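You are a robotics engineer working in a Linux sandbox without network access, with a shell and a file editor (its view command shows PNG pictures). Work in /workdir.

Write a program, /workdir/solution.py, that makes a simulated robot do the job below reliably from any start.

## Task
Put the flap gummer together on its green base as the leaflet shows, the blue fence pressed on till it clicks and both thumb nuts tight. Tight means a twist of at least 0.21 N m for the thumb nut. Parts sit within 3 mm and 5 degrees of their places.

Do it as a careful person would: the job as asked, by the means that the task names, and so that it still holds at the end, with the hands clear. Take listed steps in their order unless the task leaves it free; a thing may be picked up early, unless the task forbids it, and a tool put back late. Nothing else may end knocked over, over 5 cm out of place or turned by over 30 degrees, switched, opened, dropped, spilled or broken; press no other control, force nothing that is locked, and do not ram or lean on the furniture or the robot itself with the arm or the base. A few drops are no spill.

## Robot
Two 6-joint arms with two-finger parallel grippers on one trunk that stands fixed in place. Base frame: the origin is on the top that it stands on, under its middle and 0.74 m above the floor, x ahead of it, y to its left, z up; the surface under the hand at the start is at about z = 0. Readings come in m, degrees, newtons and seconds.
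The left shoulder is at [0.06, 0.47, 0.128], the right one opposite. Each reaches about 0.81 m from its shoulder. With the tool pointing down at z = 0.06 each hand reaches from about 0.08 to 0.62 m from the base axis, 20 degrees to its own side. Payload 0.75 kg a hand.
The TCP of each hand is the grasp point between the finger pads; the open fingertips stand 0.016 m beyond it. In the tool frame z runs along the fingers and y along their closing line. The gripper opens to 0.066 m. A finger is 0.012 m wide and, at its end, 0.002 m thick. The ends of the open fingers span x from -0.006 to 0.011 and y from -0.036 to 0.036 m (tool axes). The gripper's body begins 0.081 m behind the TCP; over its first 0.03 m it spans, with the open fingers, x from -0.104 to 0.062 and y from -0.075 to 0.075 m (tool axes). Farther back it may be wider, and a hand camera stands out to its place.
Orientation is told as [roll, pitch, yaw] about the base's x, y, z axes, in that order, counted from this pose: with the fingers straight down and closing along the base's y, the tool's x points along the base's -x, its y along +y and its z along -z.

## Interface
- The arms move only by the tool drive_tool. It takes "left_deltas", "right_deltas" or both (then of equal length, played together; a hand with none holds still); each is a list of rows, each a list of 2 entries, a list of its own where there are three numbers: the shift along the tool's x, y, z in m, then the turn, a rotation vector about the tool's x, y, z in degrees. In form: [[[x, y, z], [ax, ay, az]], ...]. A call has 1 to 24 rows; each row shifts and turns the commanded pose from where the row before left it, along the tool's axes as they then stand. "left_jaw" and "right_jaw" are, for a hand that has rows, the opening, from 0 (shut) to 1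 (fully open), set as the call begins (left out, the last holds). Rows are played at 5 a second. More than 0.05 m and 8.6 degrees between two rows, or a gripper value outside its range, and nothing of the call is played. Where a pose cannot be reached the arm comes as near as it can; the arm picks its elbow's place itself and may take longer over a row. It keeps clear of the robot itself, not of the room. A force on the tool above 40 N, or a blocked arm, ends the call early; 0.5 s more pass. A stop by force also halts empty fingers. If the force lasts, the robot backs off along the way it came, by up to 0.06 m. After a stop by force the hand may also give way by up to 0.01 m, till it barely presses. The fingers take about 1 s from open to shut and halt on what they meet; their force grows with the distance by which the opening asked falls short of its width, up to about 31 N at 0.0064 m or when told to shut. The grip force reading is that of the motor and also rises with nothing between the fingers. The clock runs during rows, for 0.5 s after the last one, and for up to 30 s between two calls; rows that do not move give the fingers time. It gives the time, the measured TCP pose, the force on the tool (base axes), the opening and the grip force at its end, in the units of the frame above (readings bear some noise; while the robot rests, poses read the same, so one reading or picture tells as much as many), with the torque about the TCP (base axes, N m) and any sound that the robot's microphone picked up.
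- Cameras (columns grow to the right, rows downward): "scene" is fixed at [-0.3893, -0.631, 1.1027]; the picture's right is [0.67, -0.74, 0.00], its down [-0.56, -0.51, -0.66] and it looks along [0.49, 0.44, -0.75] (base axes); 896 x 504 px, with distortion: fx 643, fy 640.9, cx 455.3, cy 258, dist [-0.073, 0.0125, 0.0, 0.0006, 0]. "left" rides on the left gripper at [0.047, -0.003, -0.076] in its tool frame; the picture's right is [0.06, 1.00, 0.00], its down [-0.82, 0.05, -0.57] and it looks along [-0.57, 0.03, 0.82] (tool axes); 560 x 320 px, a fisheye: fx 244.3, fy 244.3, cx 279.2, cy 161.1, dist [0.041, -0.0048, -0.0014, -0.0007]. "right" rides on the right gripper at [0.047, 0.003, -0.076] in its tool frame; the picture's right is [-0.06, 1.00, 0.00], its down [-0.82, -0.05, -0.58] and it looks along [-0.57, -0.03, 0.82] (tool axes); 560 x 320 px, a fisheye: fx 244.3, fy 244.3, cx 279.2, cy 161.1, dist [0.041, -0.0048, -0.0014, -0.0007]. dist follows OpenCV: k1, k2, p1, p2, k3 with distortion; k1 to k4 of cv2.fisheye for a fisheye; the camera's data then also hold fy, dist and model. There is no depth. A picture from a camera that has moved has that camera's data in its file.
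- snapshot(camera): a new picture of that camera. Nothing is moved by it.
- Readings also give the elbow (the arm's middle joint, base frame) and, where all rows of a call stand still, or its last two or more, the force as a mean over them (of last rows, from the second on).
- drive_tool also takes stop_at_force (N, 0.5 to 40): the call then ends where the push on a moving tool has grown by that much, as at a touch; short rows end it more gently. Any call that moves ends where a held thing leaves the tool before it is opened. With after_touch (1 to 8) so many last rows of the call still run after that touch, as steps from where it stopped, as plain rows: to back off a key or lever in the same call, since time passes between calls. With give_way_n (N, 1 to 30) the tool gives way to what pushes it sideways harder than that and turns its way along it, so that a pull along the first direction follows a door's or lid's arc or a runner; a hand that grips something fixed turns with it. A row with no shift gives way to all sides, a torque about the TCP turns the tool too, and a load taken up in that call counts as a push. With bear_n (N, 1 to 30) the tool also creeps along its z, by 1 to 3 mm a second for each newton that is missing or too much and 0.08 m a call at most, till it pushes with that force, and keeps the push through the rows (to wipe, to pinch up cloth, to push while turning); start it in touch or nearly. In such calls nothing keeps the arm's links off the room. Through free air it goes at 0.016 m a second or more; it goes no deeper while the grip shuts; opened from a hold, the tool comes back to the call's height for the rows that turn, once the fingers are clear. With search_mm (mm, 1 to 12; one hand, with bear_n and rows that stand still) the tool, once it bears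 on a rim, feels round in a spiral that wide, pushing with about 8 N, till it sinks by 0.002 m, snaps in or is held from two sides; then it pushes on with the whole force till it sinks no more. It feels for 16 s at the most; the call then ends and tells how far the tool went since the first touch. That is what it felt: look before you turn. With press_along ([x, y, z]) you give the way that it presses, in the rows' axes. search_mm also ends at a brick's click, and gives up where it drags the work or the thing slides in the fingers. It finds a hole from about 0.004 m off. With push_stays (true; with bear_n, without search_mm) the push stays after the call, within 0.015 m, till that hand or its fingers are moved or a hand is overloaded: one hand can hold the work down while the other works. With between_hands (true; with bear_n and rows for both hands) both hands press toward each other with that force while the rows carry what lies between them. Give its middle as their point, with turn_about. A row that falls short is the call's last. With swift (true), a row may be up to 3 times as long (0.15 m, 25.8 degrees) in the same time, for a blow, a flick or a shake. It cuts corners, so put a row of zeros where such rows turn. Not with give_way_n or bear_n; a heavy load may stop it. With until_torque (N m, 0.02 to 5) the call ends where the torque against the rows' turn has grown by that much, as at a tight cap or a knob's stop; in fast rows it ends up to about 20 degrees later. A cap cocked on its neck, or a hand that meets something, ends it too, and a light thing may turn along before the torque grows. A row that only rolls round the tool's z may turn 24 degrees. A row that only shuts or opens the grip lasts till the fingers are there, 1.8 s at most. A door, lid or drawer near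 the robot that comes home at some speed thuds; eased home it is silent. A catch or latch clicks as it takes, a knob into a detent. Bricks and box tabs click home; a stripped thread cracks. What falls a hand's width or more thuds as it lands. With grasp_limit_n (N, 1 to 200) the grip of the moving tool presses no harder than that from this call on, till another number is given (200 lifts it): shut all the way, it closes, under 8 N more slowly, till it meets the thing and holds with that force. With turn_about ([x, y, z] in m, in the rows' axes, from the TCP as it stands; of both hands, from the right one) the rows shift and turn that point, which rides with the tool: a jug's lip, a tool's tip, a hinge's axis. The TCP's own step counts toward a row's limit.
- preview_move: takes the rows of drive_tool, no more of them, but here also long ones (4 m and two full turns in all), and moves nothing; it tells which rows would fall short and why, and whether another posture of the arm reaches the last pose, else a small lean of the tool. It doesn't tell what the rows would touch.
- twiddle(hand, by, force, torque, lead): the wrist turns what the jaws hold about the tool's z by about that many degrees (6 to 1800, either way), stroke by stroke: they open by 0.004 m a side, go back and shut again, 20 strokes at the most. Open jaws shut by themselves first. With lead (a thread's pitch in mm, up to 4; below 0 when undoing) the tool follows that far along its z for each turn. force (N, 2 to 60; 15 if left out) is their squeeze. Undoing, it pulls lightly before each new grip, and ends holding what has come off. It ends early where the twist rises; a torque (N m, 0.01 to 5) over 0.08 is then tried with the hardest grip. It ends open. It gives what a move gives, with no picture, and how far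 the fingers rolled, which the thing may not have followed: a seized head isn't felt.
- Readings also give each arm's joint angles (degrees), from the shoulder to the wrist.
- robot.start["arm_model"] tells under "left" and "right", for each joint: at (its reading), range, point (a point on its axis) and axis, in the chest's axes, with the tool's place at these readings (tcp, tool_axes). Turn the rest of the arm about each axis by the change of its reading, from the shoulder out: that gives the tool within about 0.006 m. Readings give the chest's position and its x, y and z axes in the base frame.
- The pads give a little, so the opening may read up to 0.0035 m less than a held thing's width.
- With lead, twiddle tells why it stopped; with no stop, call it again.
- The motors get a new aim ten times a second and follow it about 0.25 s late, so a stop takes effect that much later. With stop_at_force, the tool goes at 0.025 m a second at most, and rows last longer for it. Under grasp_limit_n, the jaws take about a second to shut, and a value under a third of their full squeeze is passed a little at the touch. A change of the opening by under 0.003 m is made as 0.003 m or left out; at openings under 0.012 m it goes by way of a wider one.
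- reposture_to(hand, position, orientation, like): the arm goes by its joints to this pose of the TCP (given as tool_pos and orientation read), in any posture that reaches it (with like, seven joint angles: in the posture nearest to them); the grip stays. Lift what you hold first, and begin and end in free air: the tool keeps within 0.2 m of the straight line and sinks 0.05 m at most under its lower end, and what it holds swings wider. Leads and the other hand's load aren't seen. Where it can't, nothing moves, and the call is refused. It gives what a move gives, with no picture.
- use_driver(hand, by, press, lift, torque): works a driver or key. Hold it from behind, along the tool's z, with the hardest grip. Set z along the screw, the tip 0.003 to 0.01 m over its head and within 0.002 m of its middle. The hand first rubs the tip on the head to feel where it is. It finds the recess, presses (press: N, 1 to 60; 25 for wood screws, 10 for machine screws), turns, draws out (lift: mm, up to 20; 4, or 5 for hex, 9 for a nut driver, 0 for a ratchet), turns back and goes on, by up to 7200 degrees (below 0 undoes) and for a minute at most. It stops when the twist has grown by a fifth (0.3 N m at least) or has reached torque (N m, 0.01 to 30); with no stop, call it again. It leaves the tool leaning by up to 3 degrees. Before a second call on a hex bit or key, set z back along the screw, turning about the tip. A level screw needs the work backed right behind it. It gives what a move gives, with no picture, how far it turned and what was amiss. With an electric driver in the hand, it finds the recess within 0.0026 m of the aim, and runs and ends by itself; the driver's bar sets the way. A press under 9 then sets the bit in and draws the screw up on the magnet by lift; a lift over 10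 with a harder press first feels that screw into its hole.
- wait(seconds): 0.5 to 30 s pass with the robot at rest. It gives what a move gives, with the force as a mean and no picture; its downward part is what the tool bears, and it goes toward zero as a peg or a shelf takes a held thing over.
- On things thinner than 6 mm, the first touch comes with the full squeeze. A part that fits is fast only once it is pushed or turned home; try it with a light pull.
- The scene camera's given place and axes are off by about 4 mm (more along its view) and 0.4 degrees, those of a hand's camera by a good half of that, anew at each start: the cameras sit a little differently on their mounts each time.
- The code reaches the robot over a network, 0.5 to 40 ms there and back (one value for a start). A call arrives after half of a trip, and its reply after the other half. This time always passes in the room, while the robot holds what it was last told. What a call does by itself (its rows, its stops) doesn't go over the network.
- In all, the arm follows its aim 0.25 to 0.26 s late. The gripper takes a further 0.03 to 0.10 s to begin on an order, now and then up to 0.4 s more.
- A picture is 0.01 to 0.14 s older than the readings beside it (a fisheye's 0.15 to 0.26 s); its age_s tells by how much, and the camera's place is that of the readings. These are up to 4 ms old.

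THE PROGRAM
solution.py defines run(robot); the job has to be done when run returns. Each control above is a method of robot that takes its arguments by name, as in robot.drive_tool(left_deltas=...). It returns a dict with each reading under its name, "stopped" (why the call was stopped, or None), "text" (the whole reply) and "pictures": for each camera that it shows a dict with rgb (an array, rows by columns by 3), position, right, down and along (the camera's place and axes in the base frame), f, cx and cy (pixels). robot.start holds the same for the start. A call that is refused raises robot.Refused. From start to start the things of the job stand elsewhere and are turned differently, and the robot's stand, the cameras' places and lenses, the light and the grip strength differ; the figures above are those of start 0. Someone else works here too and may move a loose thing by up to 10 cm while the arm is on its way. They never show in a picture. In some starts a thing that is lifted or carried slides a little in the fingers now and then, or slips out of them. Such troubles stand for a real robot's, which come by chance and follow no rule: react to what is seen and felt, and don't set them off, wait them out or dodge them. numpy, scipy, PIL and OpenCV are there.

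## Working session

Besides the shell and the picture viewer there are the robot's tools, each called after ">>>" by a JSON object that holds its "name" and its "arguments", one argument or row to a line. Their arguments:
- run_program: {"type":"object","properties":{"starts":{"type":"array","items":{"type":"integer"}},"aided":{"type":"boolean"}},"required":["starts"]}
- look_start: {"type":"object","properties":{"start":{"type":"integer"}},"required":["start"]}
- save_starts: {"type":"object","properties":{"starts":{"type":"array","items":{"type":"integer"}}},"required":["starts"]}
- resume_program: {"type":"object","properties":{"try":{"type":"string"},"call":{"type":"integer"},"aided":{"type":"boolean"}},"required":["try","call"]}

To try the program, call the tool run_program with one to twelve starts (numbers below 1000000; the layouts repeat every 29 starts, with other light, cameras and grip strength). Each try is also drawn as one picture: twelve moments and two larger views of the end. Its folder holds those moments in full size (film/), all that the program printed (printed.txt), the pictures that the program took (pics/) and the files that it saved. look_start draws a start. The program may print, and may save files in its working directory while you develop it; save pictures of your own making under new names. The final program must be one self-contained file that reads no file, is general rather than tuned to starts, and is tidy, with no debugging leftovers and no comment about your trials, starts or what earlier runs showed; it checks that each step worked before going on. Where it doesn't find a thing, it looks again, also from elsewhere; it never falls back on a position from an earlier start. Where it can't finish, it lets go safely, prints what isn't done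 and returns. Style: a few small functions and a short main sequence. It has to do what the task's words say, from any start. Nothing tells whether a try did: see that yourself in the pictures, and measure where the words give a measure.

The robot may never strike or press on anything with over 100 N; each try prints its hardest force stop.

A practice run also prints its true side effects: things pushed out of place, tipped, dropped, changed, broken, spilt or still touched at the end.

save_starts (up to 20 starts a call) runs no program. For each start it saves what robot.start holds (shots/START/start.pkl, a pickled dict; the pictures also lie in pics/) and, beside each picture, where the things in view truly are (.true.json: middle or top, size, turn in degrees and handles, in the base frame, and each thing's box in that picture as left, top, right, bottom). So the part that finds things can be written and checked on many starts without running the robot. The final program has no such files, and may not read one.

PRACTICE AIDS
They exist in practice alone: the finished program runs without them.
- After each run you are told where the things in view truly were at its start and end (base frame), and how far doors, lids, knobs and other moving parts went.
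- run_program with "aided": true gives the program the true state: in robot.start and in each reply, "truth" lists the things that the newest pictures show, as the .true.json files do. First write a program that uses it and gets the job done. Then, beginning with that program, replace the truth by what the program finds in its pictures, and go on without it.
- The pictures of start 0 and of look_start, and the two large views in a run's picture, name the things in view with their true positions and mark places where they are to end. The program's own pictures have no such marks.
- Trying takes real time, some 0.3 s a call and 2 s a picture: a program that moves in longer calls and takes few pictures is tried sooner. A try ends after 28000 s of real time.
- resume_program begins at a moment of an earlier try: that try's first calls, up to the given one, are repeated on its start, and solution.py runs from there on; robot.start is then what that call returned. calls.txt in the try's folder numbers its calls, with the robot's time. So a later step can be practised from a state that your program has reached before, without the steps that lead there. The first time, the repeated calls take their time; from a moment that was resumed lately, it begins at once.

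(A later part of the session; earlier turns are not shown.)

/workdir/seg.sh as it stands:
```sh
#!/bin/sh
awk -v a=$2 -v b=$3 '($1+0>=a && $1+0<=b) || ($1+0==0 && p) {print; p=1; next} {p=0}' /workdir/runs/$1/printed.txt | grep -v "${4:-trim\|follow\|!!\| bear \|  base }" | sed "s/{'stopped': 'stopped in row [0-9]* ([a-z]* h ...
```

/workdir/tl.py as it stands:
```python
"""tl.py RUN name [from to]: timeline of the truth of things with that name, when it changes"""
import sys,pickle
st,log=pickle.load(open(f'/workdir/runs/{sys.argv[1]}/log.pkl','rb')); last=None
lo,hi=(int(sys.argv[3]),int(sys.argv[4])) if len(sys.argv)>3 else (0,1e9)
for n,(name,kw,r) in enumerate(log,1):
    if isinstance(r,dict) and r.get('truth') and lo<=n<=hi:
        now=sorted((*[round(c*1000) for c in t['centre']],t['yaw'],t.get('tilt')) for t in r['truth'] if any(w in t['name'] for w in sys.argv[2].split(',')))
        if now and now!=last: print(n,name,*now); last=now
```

>>> {"name": "run_program", "arguments": {
  "starts": [20,21,23,24,25,26],
  "aided": true
}}

```text
start 20: the program ran to its end; ended at 683 s after 517 calls; force stops 1, the hardest at 43 N; side effects: none; picture: runs/025_start20/film.png
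truly, at the start (base frame, m): paste pan middle [0.42, 0.26, 0.011], turned 161.0 degrees; bearing block middle [0.423, 0.089, 0.018], turned -166.0 degrees; bearing block middle [0.19, -0.213, 0.018], turned -175.0 degrees; bearing block middle [0.42, -0.059, 0.018], turned -124.0 degrees; bearing block middle [0.009, -0.193, 0.018], turned -73.0 degrees; gumming roller middle [0.046, 0.252, 0.019], turned 90.0 degrees; rubber roller middle [0.179, 0.003, 0.03], turned -159.0 degrees; feed board middle [0.388, 0.398, 0.01], turned -80.0 degrees; delivery board middle [0.468, 0.407, 0.005], turned -91.0 degrees; bearing cap middle [0.465, -0.316, 0.008], turned 52.0 degrees; bearing cap middle [0.369, -0.272, 0.008], turned 167.0 degrees; tie bar middle [0.529, 0.349, 0.005], turned -92.0 degrees; paper fence middle [0.408, -0.195, 0.008], turned 56.0 degrees; thumb nut middle [0.282, -0.186, 0.008], turned -173.0 degrees; thumb nut middle [0.14, -0.146, 0.008], turned -43.0 degrees; blue spacer middle [0.227, -0.415, 0.01], turned -89.0 degrees
truly, at the end (base frame, m): paste pan middle [0.262, -0.001, 0.023], turned -90.0 degrees; bearing block middle [0.262, 0.073, 0.03], turned -90.0 degrees; bearing block middle [0.261, -0.072, 0.03], turned 90.0 degrees; bearing block middle [0.42, -0.059, 0.018], turned -124.0 degrees; bearing block middle [0.009, -0.193, 0.018], turned -73.0 degrees; gumming roller middle [0.261, -0.007, 0.044], turned -90.0 degrees; rubber roller middle [0.376, 0.169, 0.018], turned -170.0 degrees; feed board middle [0.319, -0.284, 0.01], turned 68.0 degrees; delivery board middle [0.323, 0.001, 0.057], turned -90.0 degrees; bearing cap middle [0.465, -0.316, 0.008], turned 52.0 degrees; bearing cap middle [0.369, -0.272, 0.008],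 turned 167.0 degrees; tie bar middle [0.529, 0.349, 0.005], turned -92.0 degrees; paper fence middle [0.297, -0.337, 0.018], turned 68.0 degrees; thumb nut middle [0.282, -0.187, 0.008], turned -172.0 degrees; thumb nut middle [0.14, -0.145, 0.008], turned -43.0 degrees; letter g block middle [0.327, -0.425, 0.012], turned -83.0 degrees
nd): the force on the tool passed its limit at 43 N (the readings are from after the stop); the commanded pose is now the measured one', 'stops so far': '1, the hardest at 43 N', 'stopped in row 8 (right hand)': 'the force on the tool passed its limit at 43 N (the readings are from after the stop); the commanded pose is now the measured one'}
the right arm stopped: stopped in row 8 (right hand): the force on the tool passed its limit at 43 N (the readings are from after the stop); the commanded pose is now the measured one
giving up on the paper fence; not done: fill paper fence, fill bearing block, fill bearing block, fill rubber roller, fill bearing cap, fill bearing cap, fill tie bar, fill thumb nut, fill thumb nut, tighten thumb nut, tighten thumb nut
 509    held 0.70 94 [-0.7 0.0 -3.4 | 0.0 -19.1 -0.5]
 511    lowered -1 [0.6 -0.3 6.3 | -0.2 0.0 0.4] F [-6.4, -4.3, 27.1] {'stops so far': '1, the hardest at 43 N'}
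 513    opened [-0.2 0.2 0.1 | -0.1 0.0 -0.0] 0.1
                                                                                                                                                                                                                                                                                                                                                                                                                                                                                                                                                                                                                                                                                                                                                                                                                                                                                                                                                                                                                                                                                                                                                                                                                                                                                                                                                                                                                                                                                                                                                            cpu 62 calls 517

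start 21: the program ran to its end; ended at 1313 s after 892 calls; force stops 0; side effects: none; picture: runs/025_start21/film.png
truly, at the start (base frame, m): paste pan middle [0.41, 0.311, 0.011], turned -93.0 degrees; bearing block middle [0.188, -0.034, 0.018], turned 49.0 degrees; bearing block middle [0.213, -0.269, 0.018], turned 20.0 degrees; bearing block middle [0.116, 0.005, 0.018], turned -178.0 degrees; bearing block middle [0.327, -0.274, 0.018], turned 95.0 degrees; gumming roller middle [0.141, 0.159, 0.019], turned -152.0 degrees; rubber roller middle [0.609, 0.427, 0.018], turned -81.0 degrees; feed board middle [0.448, 0.52, 0.01], turned 89.0 degrees; delivery board middle [0.535, 0.437, 0.005], turned 87.0 degrees; bearing cap middle [0.279, 0.201, 0.008], turned -133.0 degrees; bearing cap middle [0.327, -0.155, 0.008], turned -82.0 degrees; tie bar middle [0.483, 0.165, 0.005], turned -85.0 degrees; paper fence middle [0.428, -0.092, 0.008], turned -76.0 degrees; thumb nut middle [0.409, -0.223, 0.008], turned -140.0 degrees; thumb nut middle [0.127, -0.09, 0.008], turned -76.0 degrees; roller rest middle [0.282, 0.335, 0.018], turned -90.0 degrees
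truly, at the end (base frame, m): paste pan middle [0.312, 0.049, 0.023], turned -90.0 degrees; bearing block middle [0.313, 0.122, 0.03], turned -90.0 degrees; bearing block middle [0.312, 0.122, 0.067], turned -89.0 degrees; bearing block middle [0.313, -0.022, 0.067], turned 90.0 degrees; bearing block middle [0.312, -0.022, 0.03], turned -90.0 degrees; gumming roller middle [0.312, 0.041, 0.044], turned -90.0 degrees; rubber roller middle [0.313, 0.05, 0.08], turned -90.0 degrees; feed board middle [0.252, 0.049, 0.062], turned -90.0 degrees; delivery board middle [0.373, 0.05, 0.057], turned -90.0 degrees; bearing cap middle [0.312, 0.121, 0.093], turned 90.0 degrees; bearing cap middle [0.313, -0.022, 0.093], turned -90.0 degrees; tie bar middle [0.331, 0.049, 0.106], turned -90.0 degrees; paper fence middle [0.252, 0.107, 0.07], turned -90.0 degrees; thumb nut middle [0.331, 0.122, 0.118], turned -82.0 degrees; thumb nut middle [0.331, -0.022, 0.118], turned 142.0 degrees; letter g block middle [0.377, -0.375, 0.012], turned -83.0 degrees
0.1 0.8 | 0.0 -0.0 -0.0] aim [-1.0 -0.7 2.3 | -0.1 0.0 -0.0]
 864 !! drive_tool F [-1.2, 0.7, 0.6] {'stopped': 'stopped in row 23 (right hand): the torque grew by the amount asked; the commanded pose is now the measured one', 'stopped in row 23 (right hand)': 'the torque grew by the amount asked; the commanded pose is now the measured one'}
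 865   stroke 136.0 0.0 0.0291 True
 866    opened [-0.3 -0.3 -0.0 | 0.1 -0.1 -0.0] 0.0
 871 MOVE tighten nut right score 0 turn
 876    base 0.81 619 [0.3 0.2 0.1 | 0.1 -0.2 -0.1]
 876    nut 0.85 [0.5 0.5 1.1 | -0.0 0.0 0.0] aim [-1.1 -2.0 27.1 | 0.5 0.4 0.0]
 878    base 0.87 610 [0.4 -0.1 0.5 | 0.1 -0.2 0.0]
 878    nut 0.81 [-0.1 0.1 0.2 | 0.0 0.0 0.0] aim [0.1 1.6 18.8 | -0.0 0.1 -0.0]
 880    base 0.83 550 [0.7 0.6 0.8 | 0.2 -0.4 -0.0]
 880    nut 0.81 [0.0 -0.1 0.0 | 0.0 0.0 0.0] aim [-0.2 -1.1 1.0 | -0.0 0.0 -0.0]
 885   twists [0.02 0.3  0.35 0.55] idle 0.05 w 0.0294  32.7
 886    opened [0.3 1.4 0.2 | -0.2 -0.1 1.0] 0.2
                                                                                                                                                                                                                                                                                                                                                                                                                                                                                                                                                                                                                                                                                                                                                                                                                                                                                                                                                                                                                                                                                                                                                                                                                                                                                                                                                                                                                                                                                                                                                            cpu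 135 calls 892

start 23: the program ran to its end; ended at 496 s after 377 calls; force stops 0; side effects: none; picture: runs/025_start23/film.png
truly, at the start (base frame, m): paste pan middle [0.325, 0.194, 0.011], turned 102.0 degrees; bearing block middle [0.1, -0.037, 0.018], turned -93.0 degrees; bearing block middle [0.428, -0.008, 0.018], turned 117.0 degrees; bearing block middle [0.402, -0.295, 0.018], turned 109.0 degrees; bearing block middle [0.285, -0.208, 0.018], turned 169.0 degrees; gumming roller middle [0.04, 0.163, 0.023], turned -174.0 degrees; rubber roller middle [0.51, 0.504, 0.018], turned -173.0 degrees; feed board middle [0.34, 0.503, 0.01], turned -78.0 degrees; delivery board middle [0.554, 0.357, 0.005], turned -120.0 degrees; bearing cap middle [0.38, -0.186, 0.008], turned 154.0 degrees; bearing cap middle [0.426, -0.108, 0.008], turned 134.0 degrees; tie bar middle [0.45, 0.163, 0.005], turned -92.0 degrees; paper fence middle [0.141, -0.353, 0.008], turned 123.0 degrees; thumb nut middle [0.069, -0.249, 0.008], turned -44.0 degrees; thumb nut middle [0.314, -0.28, 0.008], turned -78.0 degrees; roller rest middle [0.129, 0.199, 0.018], turned -91.0 degrees
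truly, at the end (base frame, m): paste pan middle [0.263, -0.001, 0.023], turned 90.0 degrees; bearing block middle [0.262, 0.073, 0.03], turned -90.0 degrees; bearing block middle [0.428, -0.008, 0.018], turned 117.0 degrees; bearing block middle [0.262, -0.072, 0.03], turned -90.0 degrees; bearing block middle [0.285, -0.208, 0.018], turned 169.0 degrees; gumming roller middle [0.262, -0.007, 0.044], turned -90.0 degrees; rubber roller middle [0.51, 0.504, 0.018], turned -173.0 degrees; feed board middle [0.201, 0.001, 0.062], turned -90.0 degrees; delivery board middle [0.322, 0.0, 0.057], turned -90.0 degrees; bearing cap middle [0.38, -0.186, 0.008], turned 154.0 degrees; bearing cap middle [0.426, -0.108, 0.008], turned 134.0 degrees; tie bar middle [0.45, 0.163, 0.005], turned -92.0 degrees; paper fence middle [0.141, -0.353, 0.008], turned 123.0 degrees; thumb nut middle [0.069, -0.249, 0.008], turned -44.0 degrees; thumb nut middle [0.314, -0.28, 0.008], turned -78.0 degrees; letter g block middle [0.327, -0.425, 0.012], turned -83.0 degrees
right arm stopped: row 4 (row 4: the arm would meet the robot's body; short by 0.006 m and 0.0 degrees)
 359 MOVE paper fence right score -2.3 seat grip [3.0 0.0 20.0 | 0.0 0.0 0.0] from [146.1 -353.3 -0.3 | 0.0 0.0 32.4] to [206.4 58.8 62.0 | 0.0 0.0 -0.0]
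 362    follow 0.97 0.93 107 [0.4 -0.0 0.2 | 0.0 0.1 -0.0]
the right arm stopped: row 4 (row 4: the arm would meet the robot's body; short by 0.006 m and 0.0 degrees)
 367 MOVE paper fence right score -2.3 seat grip [3.0 0.0 20.0 | 0.0 0.0 0.0] from [146.5 -353.1 -0.1 | 0.0 0.0 32.4] to [206.4 58.8 62.0 | 0.0 0.0 -0.0]
 370    follow 0.97 0.92 103 [-0.4 0.2 0.2 | 0.0 0.1 -0.0]
the right arm stopped: row 5 (row 5: the arm would meet the robot's body; short by 0.006 m and 0.0 degrees)
giving up on the paper fence; not done: fill paper fence, fill bearing block, fill bearing block, fill rubber roller, fill bearing cap, fill bearing cap, fill tie bar, fill thumb nut, fill thumb nut, tighten thumb nut, tighten thumb nut
                                                                                                                                                                                                                                                                                                                                                                                                                                                                                                                                                                                                                                                                                                                                                                                                                                                                                                                                                                                                                                                                                                                                                                                                                                                                                                                                                                                                                                                                                                                                                            cpu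 48 calls 377

start 24: the program ran to its end; ended at 1719 s after 1194 calls; force stops 0; side effects: none; picture: runs/025_start24/film.png
truly, at the start (base frame, m): paste pan middle [0.396, 0.239, 0.011], turned -102.0 degrees; bearing block middle [0.386, -0.316, 0.018], turned 159.0 degrees; bearing block middle [0.359, -0.102, 0.018], turned -20.0 degrees; bearing block middle [0.168, 0.029, 0.018], turned -15.0 degrees; bearing block middle [0.48, -0.182, 0.018], turned -173.0 degrees; gumming roller middle [0.539, 0.393, 0.019], turned 62.0 degrees; rubber roller middle [0.387, 0.033, 0.03], turned -27.0 degrees; feed board middle [0.289, 0.501, 0.01], turned 164.0 degrees; delivery board middle [0.479, 0.401, 0.005], turned -105.0 degrees; bearing cap middle [0.38, -0.188, 0.008], turned -44.0 degrees; bearing cap middle [0.209, -0.107, 0.008], turned -33.0 degrees; tie bar middle [0.492, 0.206, 0.005], turned -84.0 degrees; paper fence middle [0.174, -0.265, 0.008], turned -160.0 degrees; thumb nut middle [0.592, -0.248, 0.008], turned -106.0 degrees; thumb nut middle [0.22, -0.195, 0.008], turned 128.0 degrees; blue spacer middle [0.277, -0.365, 0.01], turned -89.0 degrees
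truly, at the end (base frame, m): paste pan middle [0.312, 0.05, 0.023], turned -90.0 degrees; bearing block middle [0.312, -0.022, 0.03], turned 90.0 degrees; bearing block middle [0.313, 0.122, 0.067], turned -90.0 degrees; bearing block middle [0.312, 0.122, 0.03], turned 90.0 degrees; bearing block middle [0.256, 0.021, 0.09], turned 92.0 degrees; gumming roller middle [0.312, 0.042, 0.044], turned -90.0 degrees; rubber roller middle [0.15, 0.134, 0.018], turned 50.0 degrees; feed board middle [0.252, 0.05, 0.062], turned -90.0 degrees; delivery board middle [0.373, 0.05, 0.057], turned -90.0 degrees; bearing cap middle [0.38, -0.188, 0.008], turned -44.0 degrees; bearing cap middle [0.209, -0.107, 0.008], turned -33.0 degrees; tie bar middle [0.492, 0.206, 0.005], turned -84.0 degrees; paper fence middle [0.252, 0.108, 0.07], turned 90.0 degrees; thumb nut middle [0.592, -0.248, 0.008], turned -106.0 degrees; thumb nut middle [0.22, -0.195, 0.008], turned 128.0 degrees; letter g block middle [0.377, -0.375, 0.012], turned -83.0 degrees
wered -1 [-0.3 -2.2 -0.2 | -0.2 -0.0 -0.2] F [0.3, -0.6, 3.4] 
 546    lowered -4 [-0.2 -2.2 -0.4 | -0.2 -0.0 -0.2] F [1.1, -2.3, 9.8] 
 548    opened [-0.1 0.0 -0.1 | 0.1 -0.0 0.0] 0.0
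 551    base 0.81 658 [0.0 -0.5 0.4 | 0.0 0.0 -0.0]
 551   check base 0.81 part 0.90 0.40 93 [1.0 0.5 0.8 | -0.2 -0.5 0.2]
no bearing block is to be seen
no bearing block is to be seen
no bearing block is to be seen
no bearing block is to be seen
1004 MOVE bearing block left score -4.7 seat grip [4.8 0.0 40.7 | -31.3 -0.0 177.3] from [346.1 170.1 0.3 | 0.0 0.0 83.1] to [317.6 -24.8 48.5 | 0.0 0.0 -0.7]
1010    follow 0.09 0.09 15 [-1.8 -2.3 -0.1 | 0.1 0.0 0.8]
1010    follow 0.02 0.09 3 [-1.8 -12.1 1.9 | 0.1 -0.0 -2.2]
the bearing block is not where it was
no bearing block is to be seen
giving up on the bearing block; not done: fill bearing block, fill rubber roller, fill bearing cap, fill bearing cap, fill tie bar, fill thumb nut, fill thumb nut, tighten thumb nut, tighten thumb nut
                                                                                                                                                                                                                                                                                                                                                                                                                                                                                                                                                                                                                                                                                                                                                                                                                                                                                                                                                                                                                                                                                                                                                                                                                                                                                                                                                                                                                                                                                                                                                            cpu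 143 calls 1194

start 25: the program ran to its end; ended at 1264 s after 881 calls; force stops 0; side effects: none; picture: runs/025_start25/film.png
truly, at the start (base frame, m): paste pan middle [0.436, 0.225, 0.011], turned 97.0 degrees; bearing block middle [0.11, 0.042, 0.018], turned -3.0 degrees; bearing block middle [0.456, 0.036, 0.018], turned -64.0 degrees; bearing block middle [0.401, -0.286, 0.018], turned 62.0 degrees; bearing block middle [0.456, 0.101, 0.018], turned -98.0 degrees; gumming roller middle [0.104, 0.181, 0.019], turned -65.0 degrees; rubber roller middle [0.645, 0.323, 0.018], turned -57.0 degrees; feed board middle [0.307, 0.528, 0.01], turned -149.0 degrees; delivery board middle [0.522, 0.455, 0.005], turned -76.0 degrees; bearing cap middle [0.399, -0.082, 0.008], turned -68.0 degrees; bearing cap middle [0.111, -0.077, 0.008], turned 83.0 degrees; tie bar middle [0.498, 0.244, 0.005], turned -89.0 degrees; paper fence middle [0.214, -0.293, 0.008], turned -157.0 degrees; thumb nut middle [0.268, -0.195, 0.008], turned -67.0 degrees; thumb nut middle [0.164, 0.049, 0.008], turned -159.0 degrees; roller rest middle [0.282, 0.335, 0.018], turned -90.0 degrees
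truly, at the end (base frame, m): paste pan middle [0.312, 0.049, 0.023], turned 90.0 degrees; bearing block middle [0.313, -0.022, 0.067], turned -90.0 degrees; bearing block middle [0.312, 0.122, 0.067], turned 90.0 degrees; bearing block middle [0.311, -0.022, 0.03], turned -90.0 degrees; bearing block middle [0.312, 0.122, 0.03], turned -90.0 degrees; gumming roller middle [0.312, 0.042, 0.044], turned -90.0 degrees; rubber roller middle [0.313, 0.05, 0.08], turned -90.0 degrees; feed board middle [0.253, 0.049, 0.062], turned -90.0 degrees; delivery board middle [0.372, 0.05, 0.057], turned -90.0 degrees; bearing cap middle [0.311, 0.122, 0.093], turned -90.0 degrees; bearing cap middle [0.312, -0.023, 0.093], turned -90.0 degrees; tie bar middle [0.332, 0.049, 0.106], turned -90.0 degrees; paper fence middle [0.253, 0.107, 0.07], turned 90.0 degrees; thumb nut middle [0.331, -0.022, 0.118], turned 76.0 degrees; thumb nut middle [0.331, 0.122, 0.118], turned -116.0 degrees; letter g block middle [0.377, -0.375, 0.012], turned -83.0 degrees
0.0 -0.0 0.0] aim [-0.7 -2.1 -3.5 | 0.6 0.7 0.0]
 850 !! drive_tool F [0.9, 2.5, 1.0] {'stopped': 'stopped in row 20 (right hand): the torque grew by the amount asked; the commanded pose is now the measured one', 'stopped in row 20 (right hand)': 'the torque grew by the amount asked; the commanded pose is now the measured one'}
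 851   stroke 97.0 0.0 0.0299 True
 852    opened [-0.2 -0.1 0.2 | 0.0 -0.1 -0.0] 0.0
 857 MOVE tighten nut right score 0 turn
 862    base 0.79 616 [0.1 0.1 0.9 | 0.0 0.0 0.1]
 862    nut 0.80 [0.0 0.6 1.1 | -0.0 0.0 -0.0] aim [-0.8 -3.3 31.5 | 0.0 -0.0 -0.0]
 864    base 0.78 541 [-0.2 -0.2 -0.5 | 0.1 0.0 0.1]
 864    nut 0.78 [-0.3 0.5 0.3 | -0.0 0.0 -0.0] aim [0.8 0.2 23.7 | -0.1 -0.1 0.0]
 866    base 0.83 537 [-0.4 0.0 0.7 | 0.1 0.1 0.0]
 866    nut 0.77 [-0.6 0.3 -0.4 | 0.0 -0.0 -0.0] aim [-0.4 -1.1 -1.3 | 0.1 0.3 0.0]
 874   twists [0.06 0.19 0.3  0.25 0.38 0.46] idle 0.06 w 0.0294  32.9
 875    opened [0.6 -1.1 -0.4 | 0.3 0.1 0.8] 0.1
                                                                                                                                                                                                                                                                                                                                                                                                                                                                                                                                                                                                                                                                                                                                                                                                                                                                                                                                                                                                                                                                                                                                                                                                                                                                                                                                                                                                                                                                                                                                                            cpu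 117 calls 881

start 26: the program ran to its end; ended at 1215 s after 845 calls; force stops 0; side effects: none; picture: runs/025_start26/film.png
truly, at the start (base frame, m): paste pan middle [0.369, 0.156, 0.011], turned -120.0 degrees; bearing block middle [0.154, -0.192, 0.018], turned -147.0 degrees; bearing block middle [0.231, -0.163, 0.018], turned 84.0 degrees; bearing block middle [0.16, -0.358, 0.018], turned -99.0 degrees; bearing block middle [0.415, 0.041, 0.018], turned -48.0 degrees; gumming roller middle [0.085, 0.242, 0.019], turned 132.0 degrees; rubber roller middle [0.279, 0.313, 0.03], turned -88.0 degrees; feed board middle [0.371, 0.359, 0.01], turned -69.0 degrees; delivery board middle [0.55, 0.364, 0.005], turned 104.0 degrees; bearing cap middle [0.407, -0.058, 0.008], turned -17.0 degrees; bearing cap middle [0.413, -0.145, 0.008], turned -98.0 degrees; tie bar middle [0.442, 0.18, 0.005], turned -89.0 degrees; paper fence middle [0.095, 0.029, 0.008], turned -170.0 degrees; thumb nut middle [0.383, -0.205, 0.008], turned 83.0 degrees; thumb nut middle [0.253, -0.233, 0.008], turned -99.0 degrees; roller rest middle [0.242, 0.311, 0.018], turned -88.0 degrees
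truly, at the end (base frame, m): paste pan middle [0.262, -0.001, 0.023], turned -90.0 degrees; bearing block middle [0.262, -0.072, 0.03], turned 90.0 degrees; bearing block middle [0.262, 0.072, 0.067], turned -90.0 degrees; bearing block middle [0.262, -0.072, 0.067], turned -90.0 degrees; bearing block middle [0.262, 0.072, 0.03], turned 90.0 degrees; gumming roller middle [0.262, -0.009, 0.044], turned -90.0 degrees; rubber roller middle [0.262, -0.001, 0.08], turned -90.0 degrees; feed board middle [0.203, -0.001, 0.062], turned -90.0 degrees; delivery board middle [0.322, 0.0, 0.057], turned 90.0 degrees; bearing cap middle [0.262, 0.072, 0.093], turned -90.0 degrees; bearing cap middle [0.263, -0.072, 0.093], turned 90.0 degrees; tie bar middle [0.281, 0.0, 0.106], turned -90.0 degrees; paper fence middle [0.203, 0.057, 0.07], turned 90.0 degrees; thumb nut middle [0.281, -0.072, 0.118], turned 101.0 degrees; thumb nut middle [0.281, 0.072, 0.118], turned 82.0 degrees; letter g block middle [0.327, -0.425, 0.012], turned -83.0 degrees
1.7 -0.3 0.9 | 0.1 -0.2 -0.0]
 815 !! drive_tool F [-1.0, -0.6, -0.5] {'stopped': 'stopped in row 3 (right hand): the torque grew by the amount asked; the commanded pose is now the measured one', 'stopped in row 3 (right hand)': 'the torque grew by the amount asked; the commanded pose is now the measured one'}
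 816   stroke -129.0 -0.01 0.0292 True
 817    opened [0.6 -0.3 0.0 | 0.1 0.1 0.3] 0.1
 821 MOVE tighten nut right score 0 turn
 826    base 0.84 663 [0.4 -0.2 -0.2 | -0.0 -0.2 -0.3]
 826    nut 0.82 [0.8 0.3 1.3 | -0.0 0.0 -0.0] aim [-1.5 -0.8 26.3 | 0.2 0.2 0.0]
 828    base 0.87 633 [-0.1 -0.4 -0.6 | 0.1 -0.2 -0.0]
 828    nut 0.88 [0.3 0.2 0.3 | -0.0 0.0 -0.0] aim [-0.5 -0.3 17.3 | -0.0 -0.2 0.0]
 830    base 0.86 549 [0.3 -0.7 -0.4 | 0.0 -0.1 -0.0]
 830    nut 0.79 [-0.1 -0.2 -0.3 | 0.0 0.0 -0.0] aim [-0.6 -0.2 -0.2 | -0.0 -0.2 0.0]
 838   twists [0.12 0.02 0.17 0.24 0.22 0.33 0.38] idle 0.07 w 0.0292  32.5
 839    opened [-0.4 0.5 0.2 | -0.1 -0.1 0.8] 0.0
                                                                                                                                                                                                                                                                                                                                                                                                                                                                                                                                                                                                                                                                                                                                                                                                                                                                                                                                                                                                                                                                                                                                                                                                                                                                                                                                                                                                                                                                                                                                                            cpu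 116 calls 845
```

```bash
cd /workdir && cat simplan.out | cut -c1-260; python ins.py 025_start20 | cut -c1-200
```

```text
0 81s e pan/l block/l(-4,20°,w18) block/r gum/l board/l board/l fence/r block/r* block/l block/r*(-8,20°,w56) block/r rub/l g cap/r* g cap/l g cap/r*(-12,34°,w18) g cap/r e bar/l b nut/r* b nut/l b nut/r* b nut/r
1 126s e pan/l block/l block/r(-3,20°,w18) gum/l board/l board/l fence/r* fence/l block/r* block/l block/r(-3,20°,w18) rub/l g cap/l g cap/r e bar/l b nut/r* b nut/l b nut/r*(-7,20°,w30) b nut/l
2 89s e pan/l block/l block/l(-4,20°,w18) gum/l(-2,27°,w36) board/l board/l FAIL[paper fence [236.  72.   0.] 94] block/l block/r* block/l rub/l g cap/l g cap/r* g cap/l e bar/l b nut/l b nut/l* b nut/l
3 58s e pan/l block/l block/r gum/l FAIL[feed board [ 70. 273.   0.] -94] board/l fence/r* fence/l block/r* block/l block/r rub/l g cap/r* g cap/l g cap/r e bar/l*(-11,0°,w24) e bar/l b nut/l* b nut/l b nut/r
4 63s e pan/l block/l block/r gum/l board/l board/l fence/r* fence/l block/r* block/l block/r rub/l g cap/l g cap/r* g cap/r e bar/l b nut/r* b nut/l b nut/r* b nut/r
5 75s e pan/l block/l block/l(-3,20°,w18) gum/l*(-9,13°,w36) rub/l*(-10,18°,w36) gum/l board/l board/l fence/r* fence/l block/l(-4,27°,w18) block/r rub/l g cap/r* g cap/l g cap/r*(-8,20°,w18) g cap/l e bar/l b nut/r* b nut/l b nut/r
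6 83s e pan/l block/l block/r gum/l board/l rub/l* board/l fence/r* fence/l block/l(-4,20°,w18) block/l*(-11,27°,w56) block/r rub/l g cap/r* g cap/l g cap/r e bar/l b nut/l* b nut/l b nut/r*(-7,20°,w30) b nut/r
7 51s e pan/l block/l(-7,27°,w18) block/r gum/l board/l board/l fence/r* fence/l block/r* block/l block/r rub/l(-1,18°,w36) g cap/l g cap/r e bar/l b nut/l* b nut/l b nut/r
8 52s fence/l*(-6,20°,w14) e pan/l block/r* block/l(-3,20°,w18) block/r gum/l(-2,26°,w36) board/l board/l fence/l block/r* block/l block/r rub/l g cap/r* g cap/l(-3,20°,w18) g cap/r e bar/l b nut/r* b nut/l b nut/r
9 70s e pan/l*(-24,27°,w2) e pan/l block/r* block/l(-3,20°,w18) block/r gum/l board/l board/l fence/r* fence/l block/r* block/l block/r rub/l g cap/l(-4,20°,w18) g cap/r e bar/l b nut/l* b nut/l b nut/r
10 54s block/l* e pan/l block/l block/l gum/l board/l board/l fence/r* fence/l block/l block/l*(-9,20°,w56) block/l FAIL[rubber roller [551. 359.  18.] -174] g cap/l g cap/l e bar/l b nut/l b nut/r* b nut/l
11 52s e pan/l*(-9,20°,w52) e pan/l block/l(-4,20°,w18) block/r gum/l board/l board/l fence/r* fence/l block/r* block/l block/r rub/l g cap/l g cap/r e bar/l b nut/r* b nut/l b nut/r*(-11,27°,w30) b nut/r
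12 78s e pan/l block/r* block/l(-2,20°,w18) block/r gum/l board/l board/l fence/r block/r* block/l block/r rub/l g cap/l g cap/r e bar/l b nut/r*(-6,20°,w30) b nut/l b nut/r
13 90s e pan/l block/l(-3,20°,w18) block/r gum/l board/l board/l fence/r* fence/l block/r* block/l block/l*(-8,13°,w56) block/r rub/l g cap/r* g cap/l g cap/r e bar/l b nut/r* b nut/l b nut/r* b nut/r
14 50s b nut/r*(-66,0°,w30) e pan/l*(-21,13°,w2) e pan/l block/l(-6,27°,w18) block/r gum/l(-2,26°,w36) board/l board/l fence/r*(-11,20°,w44) fence/r block/r* block/l block/r rub/l(-3,27°,w36) g cap/r*(-9,0°,w18) g cap/l g cap/r e bar/l b nut/r* b nut/l b nut/r
15 85s rub/l* e pan/l block/l block/r(-5,20°,w18) gum/l board/l board/l fence/r*(-6,20°,w14) fence/l block/r* block/l block/l* block/l rub/l g cap/r* g cap/l g cap/r(-6,27°,w18) e bar/l b nut/r* b nut/l b nut/r* b nut/l
16 44s block/r*(-12,27°,w18) e pan/l block/l block/r gum/l(-4,18°,w36) board/l*(-18,10°,w48) board/l(-5,20°,w48) board/l fence/r block/r*(-8,20°,w18) block/l block/r*(-12,34°,w18) block/r rub/l(-3,20°,w36) g cap/l(-3,20°,w18) g cap/r e bar/l*(-16,27°,w24) e ba
17 46s e pan/l*(-18,13°,w2) e pan/l block/l block/r gum/l board/l board/l*(-23,21°,w48) board/l fence/r*(-9,20°,w14) fence/l block/r* block/l block/r(-5,27°,w18) rub/l g cap/r* g cap/l g cap/r(-5,20°,w18) e bar/l b nut/l b nut/r
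18 65s rub/l*(-6,18°,w36) b nut/l*(-6,20°,w30) e pan/l block/l(-3,20°,w18) block/r gum/l board/l board/l fence/r block/r* block/l block/r rub/l g cap/r* g cap/l g cap/r e bar/l b nut/l b nut/r*(-17,48°,w30) b nut/r
19 67s rub/l*(-14,36°,w36) e pan/l block/l(-2,20°,w18) block/r gum/l board/l board/l fence/r* fence/l block/r* block/l block/r rub/l g cap/r* g cap/l g cap/r e bar/l b nut/r* b nut/l b nut/r
20 58s rub/l* e pan/l block/l block/r gum/l(-6,41°,w36) board/l board/l fence/r block/l(-4,20°,w18) block/r*(-13,41°,w18) block/r rub/l g cap/r* g cap/l g cap/r e bar/l b nut/r* b nut/l b nut/r
21 43s e pan/l block/l block/r gum/l board/l board/l fence/r* fence/l block/r* block/l block/r*(-9,20°,w56) block/r rub/l g cap/l g cap/r e bar/l b nut/r* b nut/l b nut/r* b nut/r
22 51s e pan/l*(-18,0°,w2) e pan/l block/l block/l gum/l board/l board/l fence/r* fence/l block/l(-3,20°,w18) block/r* block/l rub/l g cap/l g cap/l(-5,20°,w18) e bar/l b nut/r* b nut/l b nut/l*(-10,27°,w30) b nut/l
23 46s e pan/l block/l(-5,27°,w18) block/r gum/l*(-9,30°,w36) gum/l board/l board/l fence/r block/r*(-6,20°,w18) block/l block/r rub/l g cap/r* g cap/l g cap/r e bar/l b nut/r* b nut/l b nut/r*(-6,20°,w30) b nut/r
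== 025_start20
94 rubb l -4.2 relay v-4.6
122 pan l -2.1 seat ^ ^ ^ d(0.8,0.8) v0.5 | base 0.83 part 1.00 0.87 111 [-0.7 -0.3 -0.0 | -0.3 -0.7 -0.2]
150 bloc l -1.7 seat ^ ^ d(0.5,-0.8) v114.4 S c(-1.9,-1.0,85.1) v-1.6 | base 0.88 part 0.84 0.84 81 [0.9 -0.6 0.3 | 0.1 -0.5 0.0]
187 bloc r -1.7 seat ^ ^ d(0.3,0.9) v-0.8 | base 0.87 part 0.88 0.82 96 [-0.8 0.6 -0.7 | -0.2 1.5 0.0]
225 gumm l -1.9 seat ^ ^ ^ d(-0.5,-0.0) v5.2 S c(1.7,-0.7,0.8) v0.8 | base 0.85 part 0.82 0.86 44 [-1.0 -0.3 -0.6 | -0.1 0.2 -0.3]
259 feed l -0.0 seat ^ ^ d(0.3,-0.0) v-0.8 | base 0.86 part 0.67 0.44 160 [-0.1 -0.9 4.8 | 0.5 -4.6 -0.7] | base 0.86 part 0.76 0.45 152 [-0.6 -0.0 -0.2 | -0.2 -0.4 0.2]
290 deli l -0.2 seat ^ ^ d(0.2,0.1) v-0.1 | base 0.87 part 0.97 0.85 228 [0.4 -0.6 0.2 | -0.2 0.5 0.0]
315 fenc r -2.0 seat ^ ^ d(0.2,-0.4) ^ ^ d(0.1,2.0) ^ ^ d(-0.9,-0.7)
   *** the paper fence does not go onto its guides v-1.6
384 fenc r -2.0 seat ^ ^ d(-0.7,1.4) ^ ^ d(0.2,1.3) <snap>
   *** the base does not show as it should
432 fenc r -2.0 seat
   *** the base does not show as it should WIDE
457 fenc r -2.0 seat
   *** the base does not show as it should
482 fenc r -2.0 seat WIDE
   *** the right arm stopped: row 16 (row 16: the arm would meet the robot's body; short by 0.023 m and 6.0 degrees)
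   *** the right arm stopped: stopped in row 8 (right hand): the force on the tool passed its limit at 43 N (the read
   *** giving up on the paper fence; not done: fill paper fence, fill bearing block, fill bearing block, fill rubber  v6.3
   *** cpu 62 calls 517
```

```bash
cd /workdir && awk '/MOVE paper fence/{f=1} f' runs/025_start20/printed.txt | grep -v "trim\|base 0" | cut -c1-170 | head -70; python tl.py 025_start20 "feed board" | tail -12
```

```text
 315 MOVE paper fence right score -2.0 seat grip [-1.9 0.0 20.7 | 9.4 0.0 179.8] from [414.9 -202.6 0.0 | 0.0 0.0 145.4] to [209.5 58.3 62.0 | 0.0 0.0 -0.4]
 320    follow 1.00 0.93 112 [2.8 -3.5 -2.7 | 0.0 -0.2 0.0]
 322    follow 0.99 0.78 142 [0.7 0.8 -0.5 | 0.0 -0.2 0.1]
 324    follow 0.99 0.63 161 [0.0 0.1 0.3 | 0.1 -0.1 0.1]
 325    grasp miss [0.2 1.0 -0.2 | -0.7 -0.0 -0.0]
 326    width 12.7 [-0.2 0.0 -0.5 | -0.0 -0.2 0.0]
 328    held 0.86 107 [-0.4 -0.2 -0.3 | -0.0 -0.3 0.0]
 332    held 0.85 106 [-0.3 -0.1 -0.4 | -0.0 -0.2 0.1]
 332   over entry [1.3 -0.1 30.5 | -0.1 0.1 -0.7]
 334    held 0.87 107 [-0.2 -0.2 -0.4 | -0.0 -0.3 0.1]
 334   over entry [0.4 -0.1 4.0 | 0.1 -0.0 -0.1]
 335   dipped [0.2 -0.4 -3.3 | -0.4 0.2 -0.1] F [-0.9, -0.8, 1.4] 
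 336    pushed 0 [0.5 -0.8 -0.5 | -0.2 -0.0 -0.1] F [2.8, 9.2, 0.4] 
 337    pushed 2 [0.0 -0.5 0.2 | 0.9 -0.2 -0.1] F [2.7, 13.8, 0.2] 
 338    pushed 5 [-0.3 -0.5 0.2 | 1.4 -0.4 0.0] F [3.3, 14.7, 0.9] 
 339    pushed 8 [-0.5 -0.7 -0.3 | 2.2 -0.6 0.2] F [4.1, 17.2, 1.0] 
 340    pushed 10 [-1.0 -0.5 -1.8 | 2.3 -0.4 0.2] F [-0.3, 6.6, 4.6] 
 341    pushed 12 [-1.2 -0.5 -2.2 | 2.4 -0.3 0.3] F [3.3, 14.2, 10.5] 
 342    pushed 15 [-1.1 -0.3 -2.3 | 3.1 -0.5 0.1] F [3.4, 16.6, 6.2] 
 344    held 0.85 106 [-0.3 -0.1 -0.3 | -0.0 -0.4 0.1]
 344   over entry [1.2 -0.1 20.7 | -0.1 0.1 -0.5]
 346    held 0.85 105 [-0.3 -0.2 -0.4 | -0.0 -0.4 0.1]
 346   over entry [1.1 0.3 6.8 | 0.0 0.1 -0.4]
 352   dipped [0.1 2.0 -0.7 | -0.1 0.5 -0.0] F [-1.7, -5.0, 1.5] 
 353    pushed 0 [0.3 -0.6 2.1 | 0.2 -0.1 0.0] F [3.1, 8.2, 0.6] 
 354    pushed 2 [-0.6 -0.7 1.4 | 1.2 -0.3 0.3] F [3.3, 15.1, 0.9] 
 355    pushed 5 [-0.8 -0.6 -0.6 | 1.4 -0.3 0.3] F [1.2, 10.8, 4.2] 
 356    pushed 8 [-0.9 -0.8 -1.7 | 1.7 -0.3 0.2] F [3.1, 19.5, 1.1] 
 357    pushed 10 [-1.0 -0.6 -2.2 | 2.1 -0.5 0.2] F [3.4, 15.3, 7.8] 
 358    pushed 12 [-1.0 -0.4 -2.4 | 2.8 -0.7 0.3] F [0.4, 8.4, 6.7] 
 359    pushed 15 [-1.1 -0.4 -2.5 | 2.8 -0.7 0.3] F [4.5, 16.6, 12.0] 
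 361    held 0.86 108 [-0.3 -0.1 -0.4 | -0.0 -0.2 0.0]
 361   over entry [1.0 0.5 20.3 | 0.0 -0.2 -0.1]
 363    held 0.87 108 [-0.3 -0.1 -0.4 | 0.0 -0.4 0.0]
 363   over entry [-0.2 0.4 2.7 | -0.2 0.4 0.1]
 364   dipped [-0.9 -0.7 -5.0 | -0.9 0.6 0.1] F [-2.3, -5.6, -0.2] 
 365    pushed 0 [-0.4 -0.9 1.0 | 0.4 0.2 -0.1] F [3.6, 13.5, 0.4] 
 366    pushed 2 [-0.4 -0.8 1.3 | 0.7 0.0 -0.1] F [2.8, 12.3, -0.1] 
 367    pushed 5 [-0.5 -0.9 1.1 | 1.1 -0.2 0.0] F [3.3, 14.2, 1.4] 
 368    pushed 8 [-0.9 -0.6 0.4 | 1.6 -0.3 0.1] F [3.3, 16.3, 2.5] 
 369    pushed 10 [-1.0 -0.4 -0.1 | 2.0 -0.4 0.2] F [2.8, 15.9, 2.1] 
 370    pushed 12 [-1.2 -0.1 -2.5 | 2.4 -0.5 0.2] F [2.9, 17.4, 5.6] 
 371    pushed 15 [-1.2 0.0 -2.7 | 3.1 -0.6 0.2] F [3.2, 19.6, 8.3] 
the paper fence does not go onto its guides
 377    held 0.87 109 [-0.4 -0.2 -0.2 | -0.0 -0.6 0.0]
 379    lowered -1 [0.7 0.4 -1.2 | 0.2 -0.2 -0.1] F [0.5, 0.6, 4.4] 
 380    lowered -4 [-0.3 -0.0 -1.6 | 0.0 0.1 -0.0] F [-2.0, -1.8, 11.0] 
 382    opened [0.1 0.0 -0.1 | 0.0 0.1 0.0] 0.1
 384 MOVE paper fence right score -2.0 seat grip [-1.9 0.0 20.7 | 9.4 0.0 179.8] from [251.9 -256.1 -0.1 | -0.0 -0.0 -148.2] to [209.5 58.3 62.0 | 0.0 0.0 -0.4]
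 387    follow 1.00 0.93 114 [0.1 0.4 0.5 | -0.0 -0.2 -0.2]
 389    follow 0.98 0.83 141 [0.1 0.0 -0.2 | 0.0 -0.0 0.1]
 391    follow 0.92 0.74 149 [-0.0 -0.3 -0.4 | -0.0 0.1 0.1]
 393    grasp miss [1.2 -0.3 0.2 | -0.1 -0.3 -0.1]
 394    width 12.7 [0.9 0.0 -0.1 | -0.0 -0.4 0.0]
 396    held 0.87 110 [0.8 -0.2 0.0 | -0.0 -0.9 -0.1]
 399    held 0.87 111 [0.8 -0.1 -0.2 | -0.0 -0.8 -0.0]
 399   over entry [1.6 1.2 27.1 | -0.2 0.0 -0.4]
 401    held 0.91 113 [0.8 -0.2 -0.2 | -0.0 -0.9 -0.0]
 401   over entry [0.9 1.6 5.1 | 0.1 0.5 -0.2]
 403   dipped [-0.7 1.4 -1.1 | -0.2 0.9 -0.0] F [-1.2, -2.2, 4.2] 
 404    pushed 0 [-0.8 1.9 5.9 | 0.8 -0.2 0.1] F [3.6, 8.9, 2.4] 
 405    pushed 2 [-0.8 3.0 5.2 | 1.2 -0.3 0.2] F [-0.9, 1.0, 7.1] 
 407    held 0.95 119 [0.9 -0.1 -0.2 | -0.0 -1.1 0.0]
 407   over entry [-0.2 0.5 19.1 | -0.3 0.3 -0.1]
 409    held 0.96 119 [0.9 -0.1 -0.2 | -0.0 -1.2 0.0]
 409   over entry [0.1 1.6 6.6 | 0.2 0.3 0.1]
 413   dipped [0.2 1.3 -1.4 | -0.6 0.3 -0.0] F [-2.3, -6.5, 1.4] 
 414    pushed 0 [0.2 -0.3 2.3 | 0.2 0.0 -0.1] F [2.9, 9.2, 0.7] 
 415    pushed 2 [0.0 -0.8 1.7 | 1.0 -0.1 0.3] F [3.0, 14.6, 1.1] 
 416    pushed 5 [0.0 -0.7 1.7 | 1.5 -0.3 0.1] F [3.3, 14.0, 1.4] 
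496 drive_tool (185, -35, 161, -110.0, 10)
497 reposture_to (185, -35, 162, -110.0, 10)
499 drive_tool (185, -36, 189, -110.0, 12)
500 reposture_to (185, -35, 189, -110.0, 13)
501 drive_tool (309, -100, 105, 136.0, 20)
503 drive_tool (310, -100, 107, 137.0, 17)
504 reposture_to (310, -100, 107, 136.0, 16)
506 drive_tool (314, -95, 158, 130.0, 7)
507 reposture_to (315, -95, 159, 130.0, 8)
508 drive_tool (319, -283, 62, 68.0, 1)
510 drive_tool (318, -284, 10, 68.0, 0)
512 drive_tool (319, -284, 10, 68.0, 0)
```

```bash
cd /workdir && ./seg.sh 025_start20 416 430 "trim\|follow"; for r in runs/025_start2[1456]; do echo == $r; awk '/MOVE paper fence.*seat/{f=1;print;next} /MOVE/{f=0} f' $r/printed.txt | grep "MOVE\|dipped\|pushed\|check" | cut -c1-150 ; done
```

```text
 416    pushed 5 [0.0 -0.7 1.7 | 1.5 -0.3 0.1] F [3.3, 14.0, 1.4] 
 417    pushed 8 [-0.7 -0.5 -2.5 | 1.7 -0.4 0.1] F [1.3, 9.4, 5.3] 
 418    pushed 10 [-0.9 -0.5 -2.6 | 1.9 -0.4 0.2] F [3.2, 17.9, 0.8] 
 419    pushed 12 [-0.9 -0.4 -2.5 | 2.7 -0.6 0.1] F [4.3, 19.6, 2.5] 
 420    pushed 15 [-1.2 -0.2 -3.0 | 2.9 -0.6 0.4] F [3.5, 16.7, 12.0] 
 421 !! drive_tool F [-2.5, -8.6, -3.0] {'heard': 'snap'}
 422    held 0.95 119 [0.9 -0.1 -0.2 | -0.0 -1.2 0.1]
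 422    base 0.36 218 [0.1 -0.4 -0.0 | -0.4 0.2 -0.3]
the base does not show as it should
 427    held 0.90 112 [0.8 -0.2 -0.2 | 0.0 -1.0 0.0]
 430    opened [0.8 -0.3 -0.1 | 0.1 0.2 -0.0] 0.0
== runs/025_start21
 298 MOVE paper fence left score -0.7 seat grip [-4.0 0.0 20.1 | -9.4 -0.0 179.8] from [184.5 -8.7 0.2 | 0.0 0.0 141.9] to [257.9 109.2 62.0 | 0.0 0.0
 319   dipped [-0.6 0.4 -6.4 | 0.7 0.3 -0.1] F [-0.5, 0.6, 1.0] 
 320    pushed 0 [-0.2 -0.4 -2.4 | 0.8 0.3 -0.1] F [-2.0, 8.4, 1.1] 
 321    pushed 2 [0.1 -0.3 -3.3 | 1.0 0.4 -0.0] F [-4.3, 12.4, 5.5] 
 322    pushed 5 [0.3 -0.3 -3.5 | 1.2 0.4 -0.0] F [-5.8, 15.6, 9.8] 
 323    pushed 8 [0.4 -0.2 -4.6 | 1.3 0.4 0.1] F [-6.2, 15.8, 14.2] {'heard': 'snap'}
 328   check base 0.80 part 0.99 0.91 123 [0.3 -0.1 -0.8 | 0.3 -1.1 -0.1]
== runs/025_start24
 331 MOVE paper fence left score -0.6 seat grip [-1.9 0.0 20.7 | 9.4 0.0 179.8] from [175.3 -12.8 1.2 | 0.0 0.0 -11.1] to [259.0 106.0 62.0 | 0.0 0.0 
 357   dipped [-0.2 -0.4 -4.7 | 0.5 0.5 0.1] F [-0.5, 0.1, 1.1] 
 358    pushed 0 [0.2 -0.5 -1.0 | 0.6 0.0 0.1] F [0.7, 1.0, 1.7] 
 359    pushed 2 [-0.1 -0.4 -1.9 | 0.6 0.1 -0.1] F [-4.5, 9.5, 2.7] 
 360    pushed 5 [-0.3 -0.5 -3.0 | 0.7 0.2 -0.1] F [-5.4, 14.1, 6.5] 
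 361    pushed 8 [-0.2 -0.5 -3.0 | 0.8 0.2 -0.1] F [-5.4, 15.9, 9.0] 
 362    pushed 10 [-0.3 -0.3 -3.8 | 1.0 0.4 -0.0] F [-8.2, 18.7, 14.2] {'heard': 'snap'}
 367   check base 0.77 part 1.00 0.95 134 [-0.0 0.1 -0.8 | 0.3 -0.3 0.1]
== runs/025_start25
 324 MOVE paper fence left score -2.5 seat grip [-5.2 0.0 20.0 | -20.4 -0.0 178.8] from [183.4 -97.0 2.6 | -0.0 -0.0 -125.2] to [246.6 109.0 62.0 | 0.
 345   dipped [-0.3 0.7 -4.8 | 1.3 0.4 0.2] F [-0.6, 0.2, 1.3] 
 346    pushed 0 [0.1 -1.2 -0.1 | 0.1 0.0 -0.1] F [1.4, -3.7, -1.0] 
 347    pushed 2 [0.4 -1.2 -2.3 | 0.4 0.0 0.2] F [-2.1, 10.0, -0.2] 
 348    pushed 5 [0.6 -1.3 -3.1 | 0.6 0.1 0.3] F [-3.8, 12.1, 5.1] 
 349    pushed 8 [0.7 -1.4 -3.3 | 0.6 0.1 0.3] F [-5.8, 16.5, 9.8] 
 350    pushed 10 [0.7 -0.9 -4.2 | 0.9 0.1 0.6] F [-7.0, 21.8, 14.3] {'heard': 'snap'}
 355   check base 0.72 part 1.00 0.98 119 [0.3 -0.5 -0.8 | -0.0 -0.8 0.0]
== runs/025_start26
 300 MOVE paper fence left score -0.2 seat grip [3.0 0.0 20.0 | 0.0 0.0 0.0] from [195.7 155.3 -1.2 | 0.0 0.0 143.8] to [197.6 58.1 62.0 | 0.0 0.0 0.2
 320   dipped [0.3 -0.1 -3.9 | 0.8 0.7 -0.1] F [-0.4, 1.0, 1.3] 
 321    pushed 0 [0.6 -1.0 -0.2 | 0.6 0.3 -0.1] F [-0.5, 1.8, 3.3] 
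 322    pushed 2 [0.8 -0.8 -1.7 | 0.7 0.3 -0.1] F [-1.3, 7.4, 3.6] 
 323    pushed 5 [0.9 -0.9 -1.9 | 1.0 0.3 -0.2] F [-2.5, 14.5, 6.2] 
 324    pushed 8 [0.9 -0.9 -2.0 | 1.0 0.3 -0.2] F [-4.0, 19.2, 11.7] 
 325    pushed 10 [1.0 -0.9 -2.2 | 1.2 0.3 -0.1] F [-5.1, 22.6, 16.1] 
 326    pushed 12 [0.4 -0.8 -3.1 | 1.4 0.4 0.0] F [-7.2, 26.2, 18.4] {'heard': 'snap'}
 331   check base 0.60 part 0.92 0.92 155 [-0.5 -0.4 0.9 | -0.3 0.4 -0.4]
```

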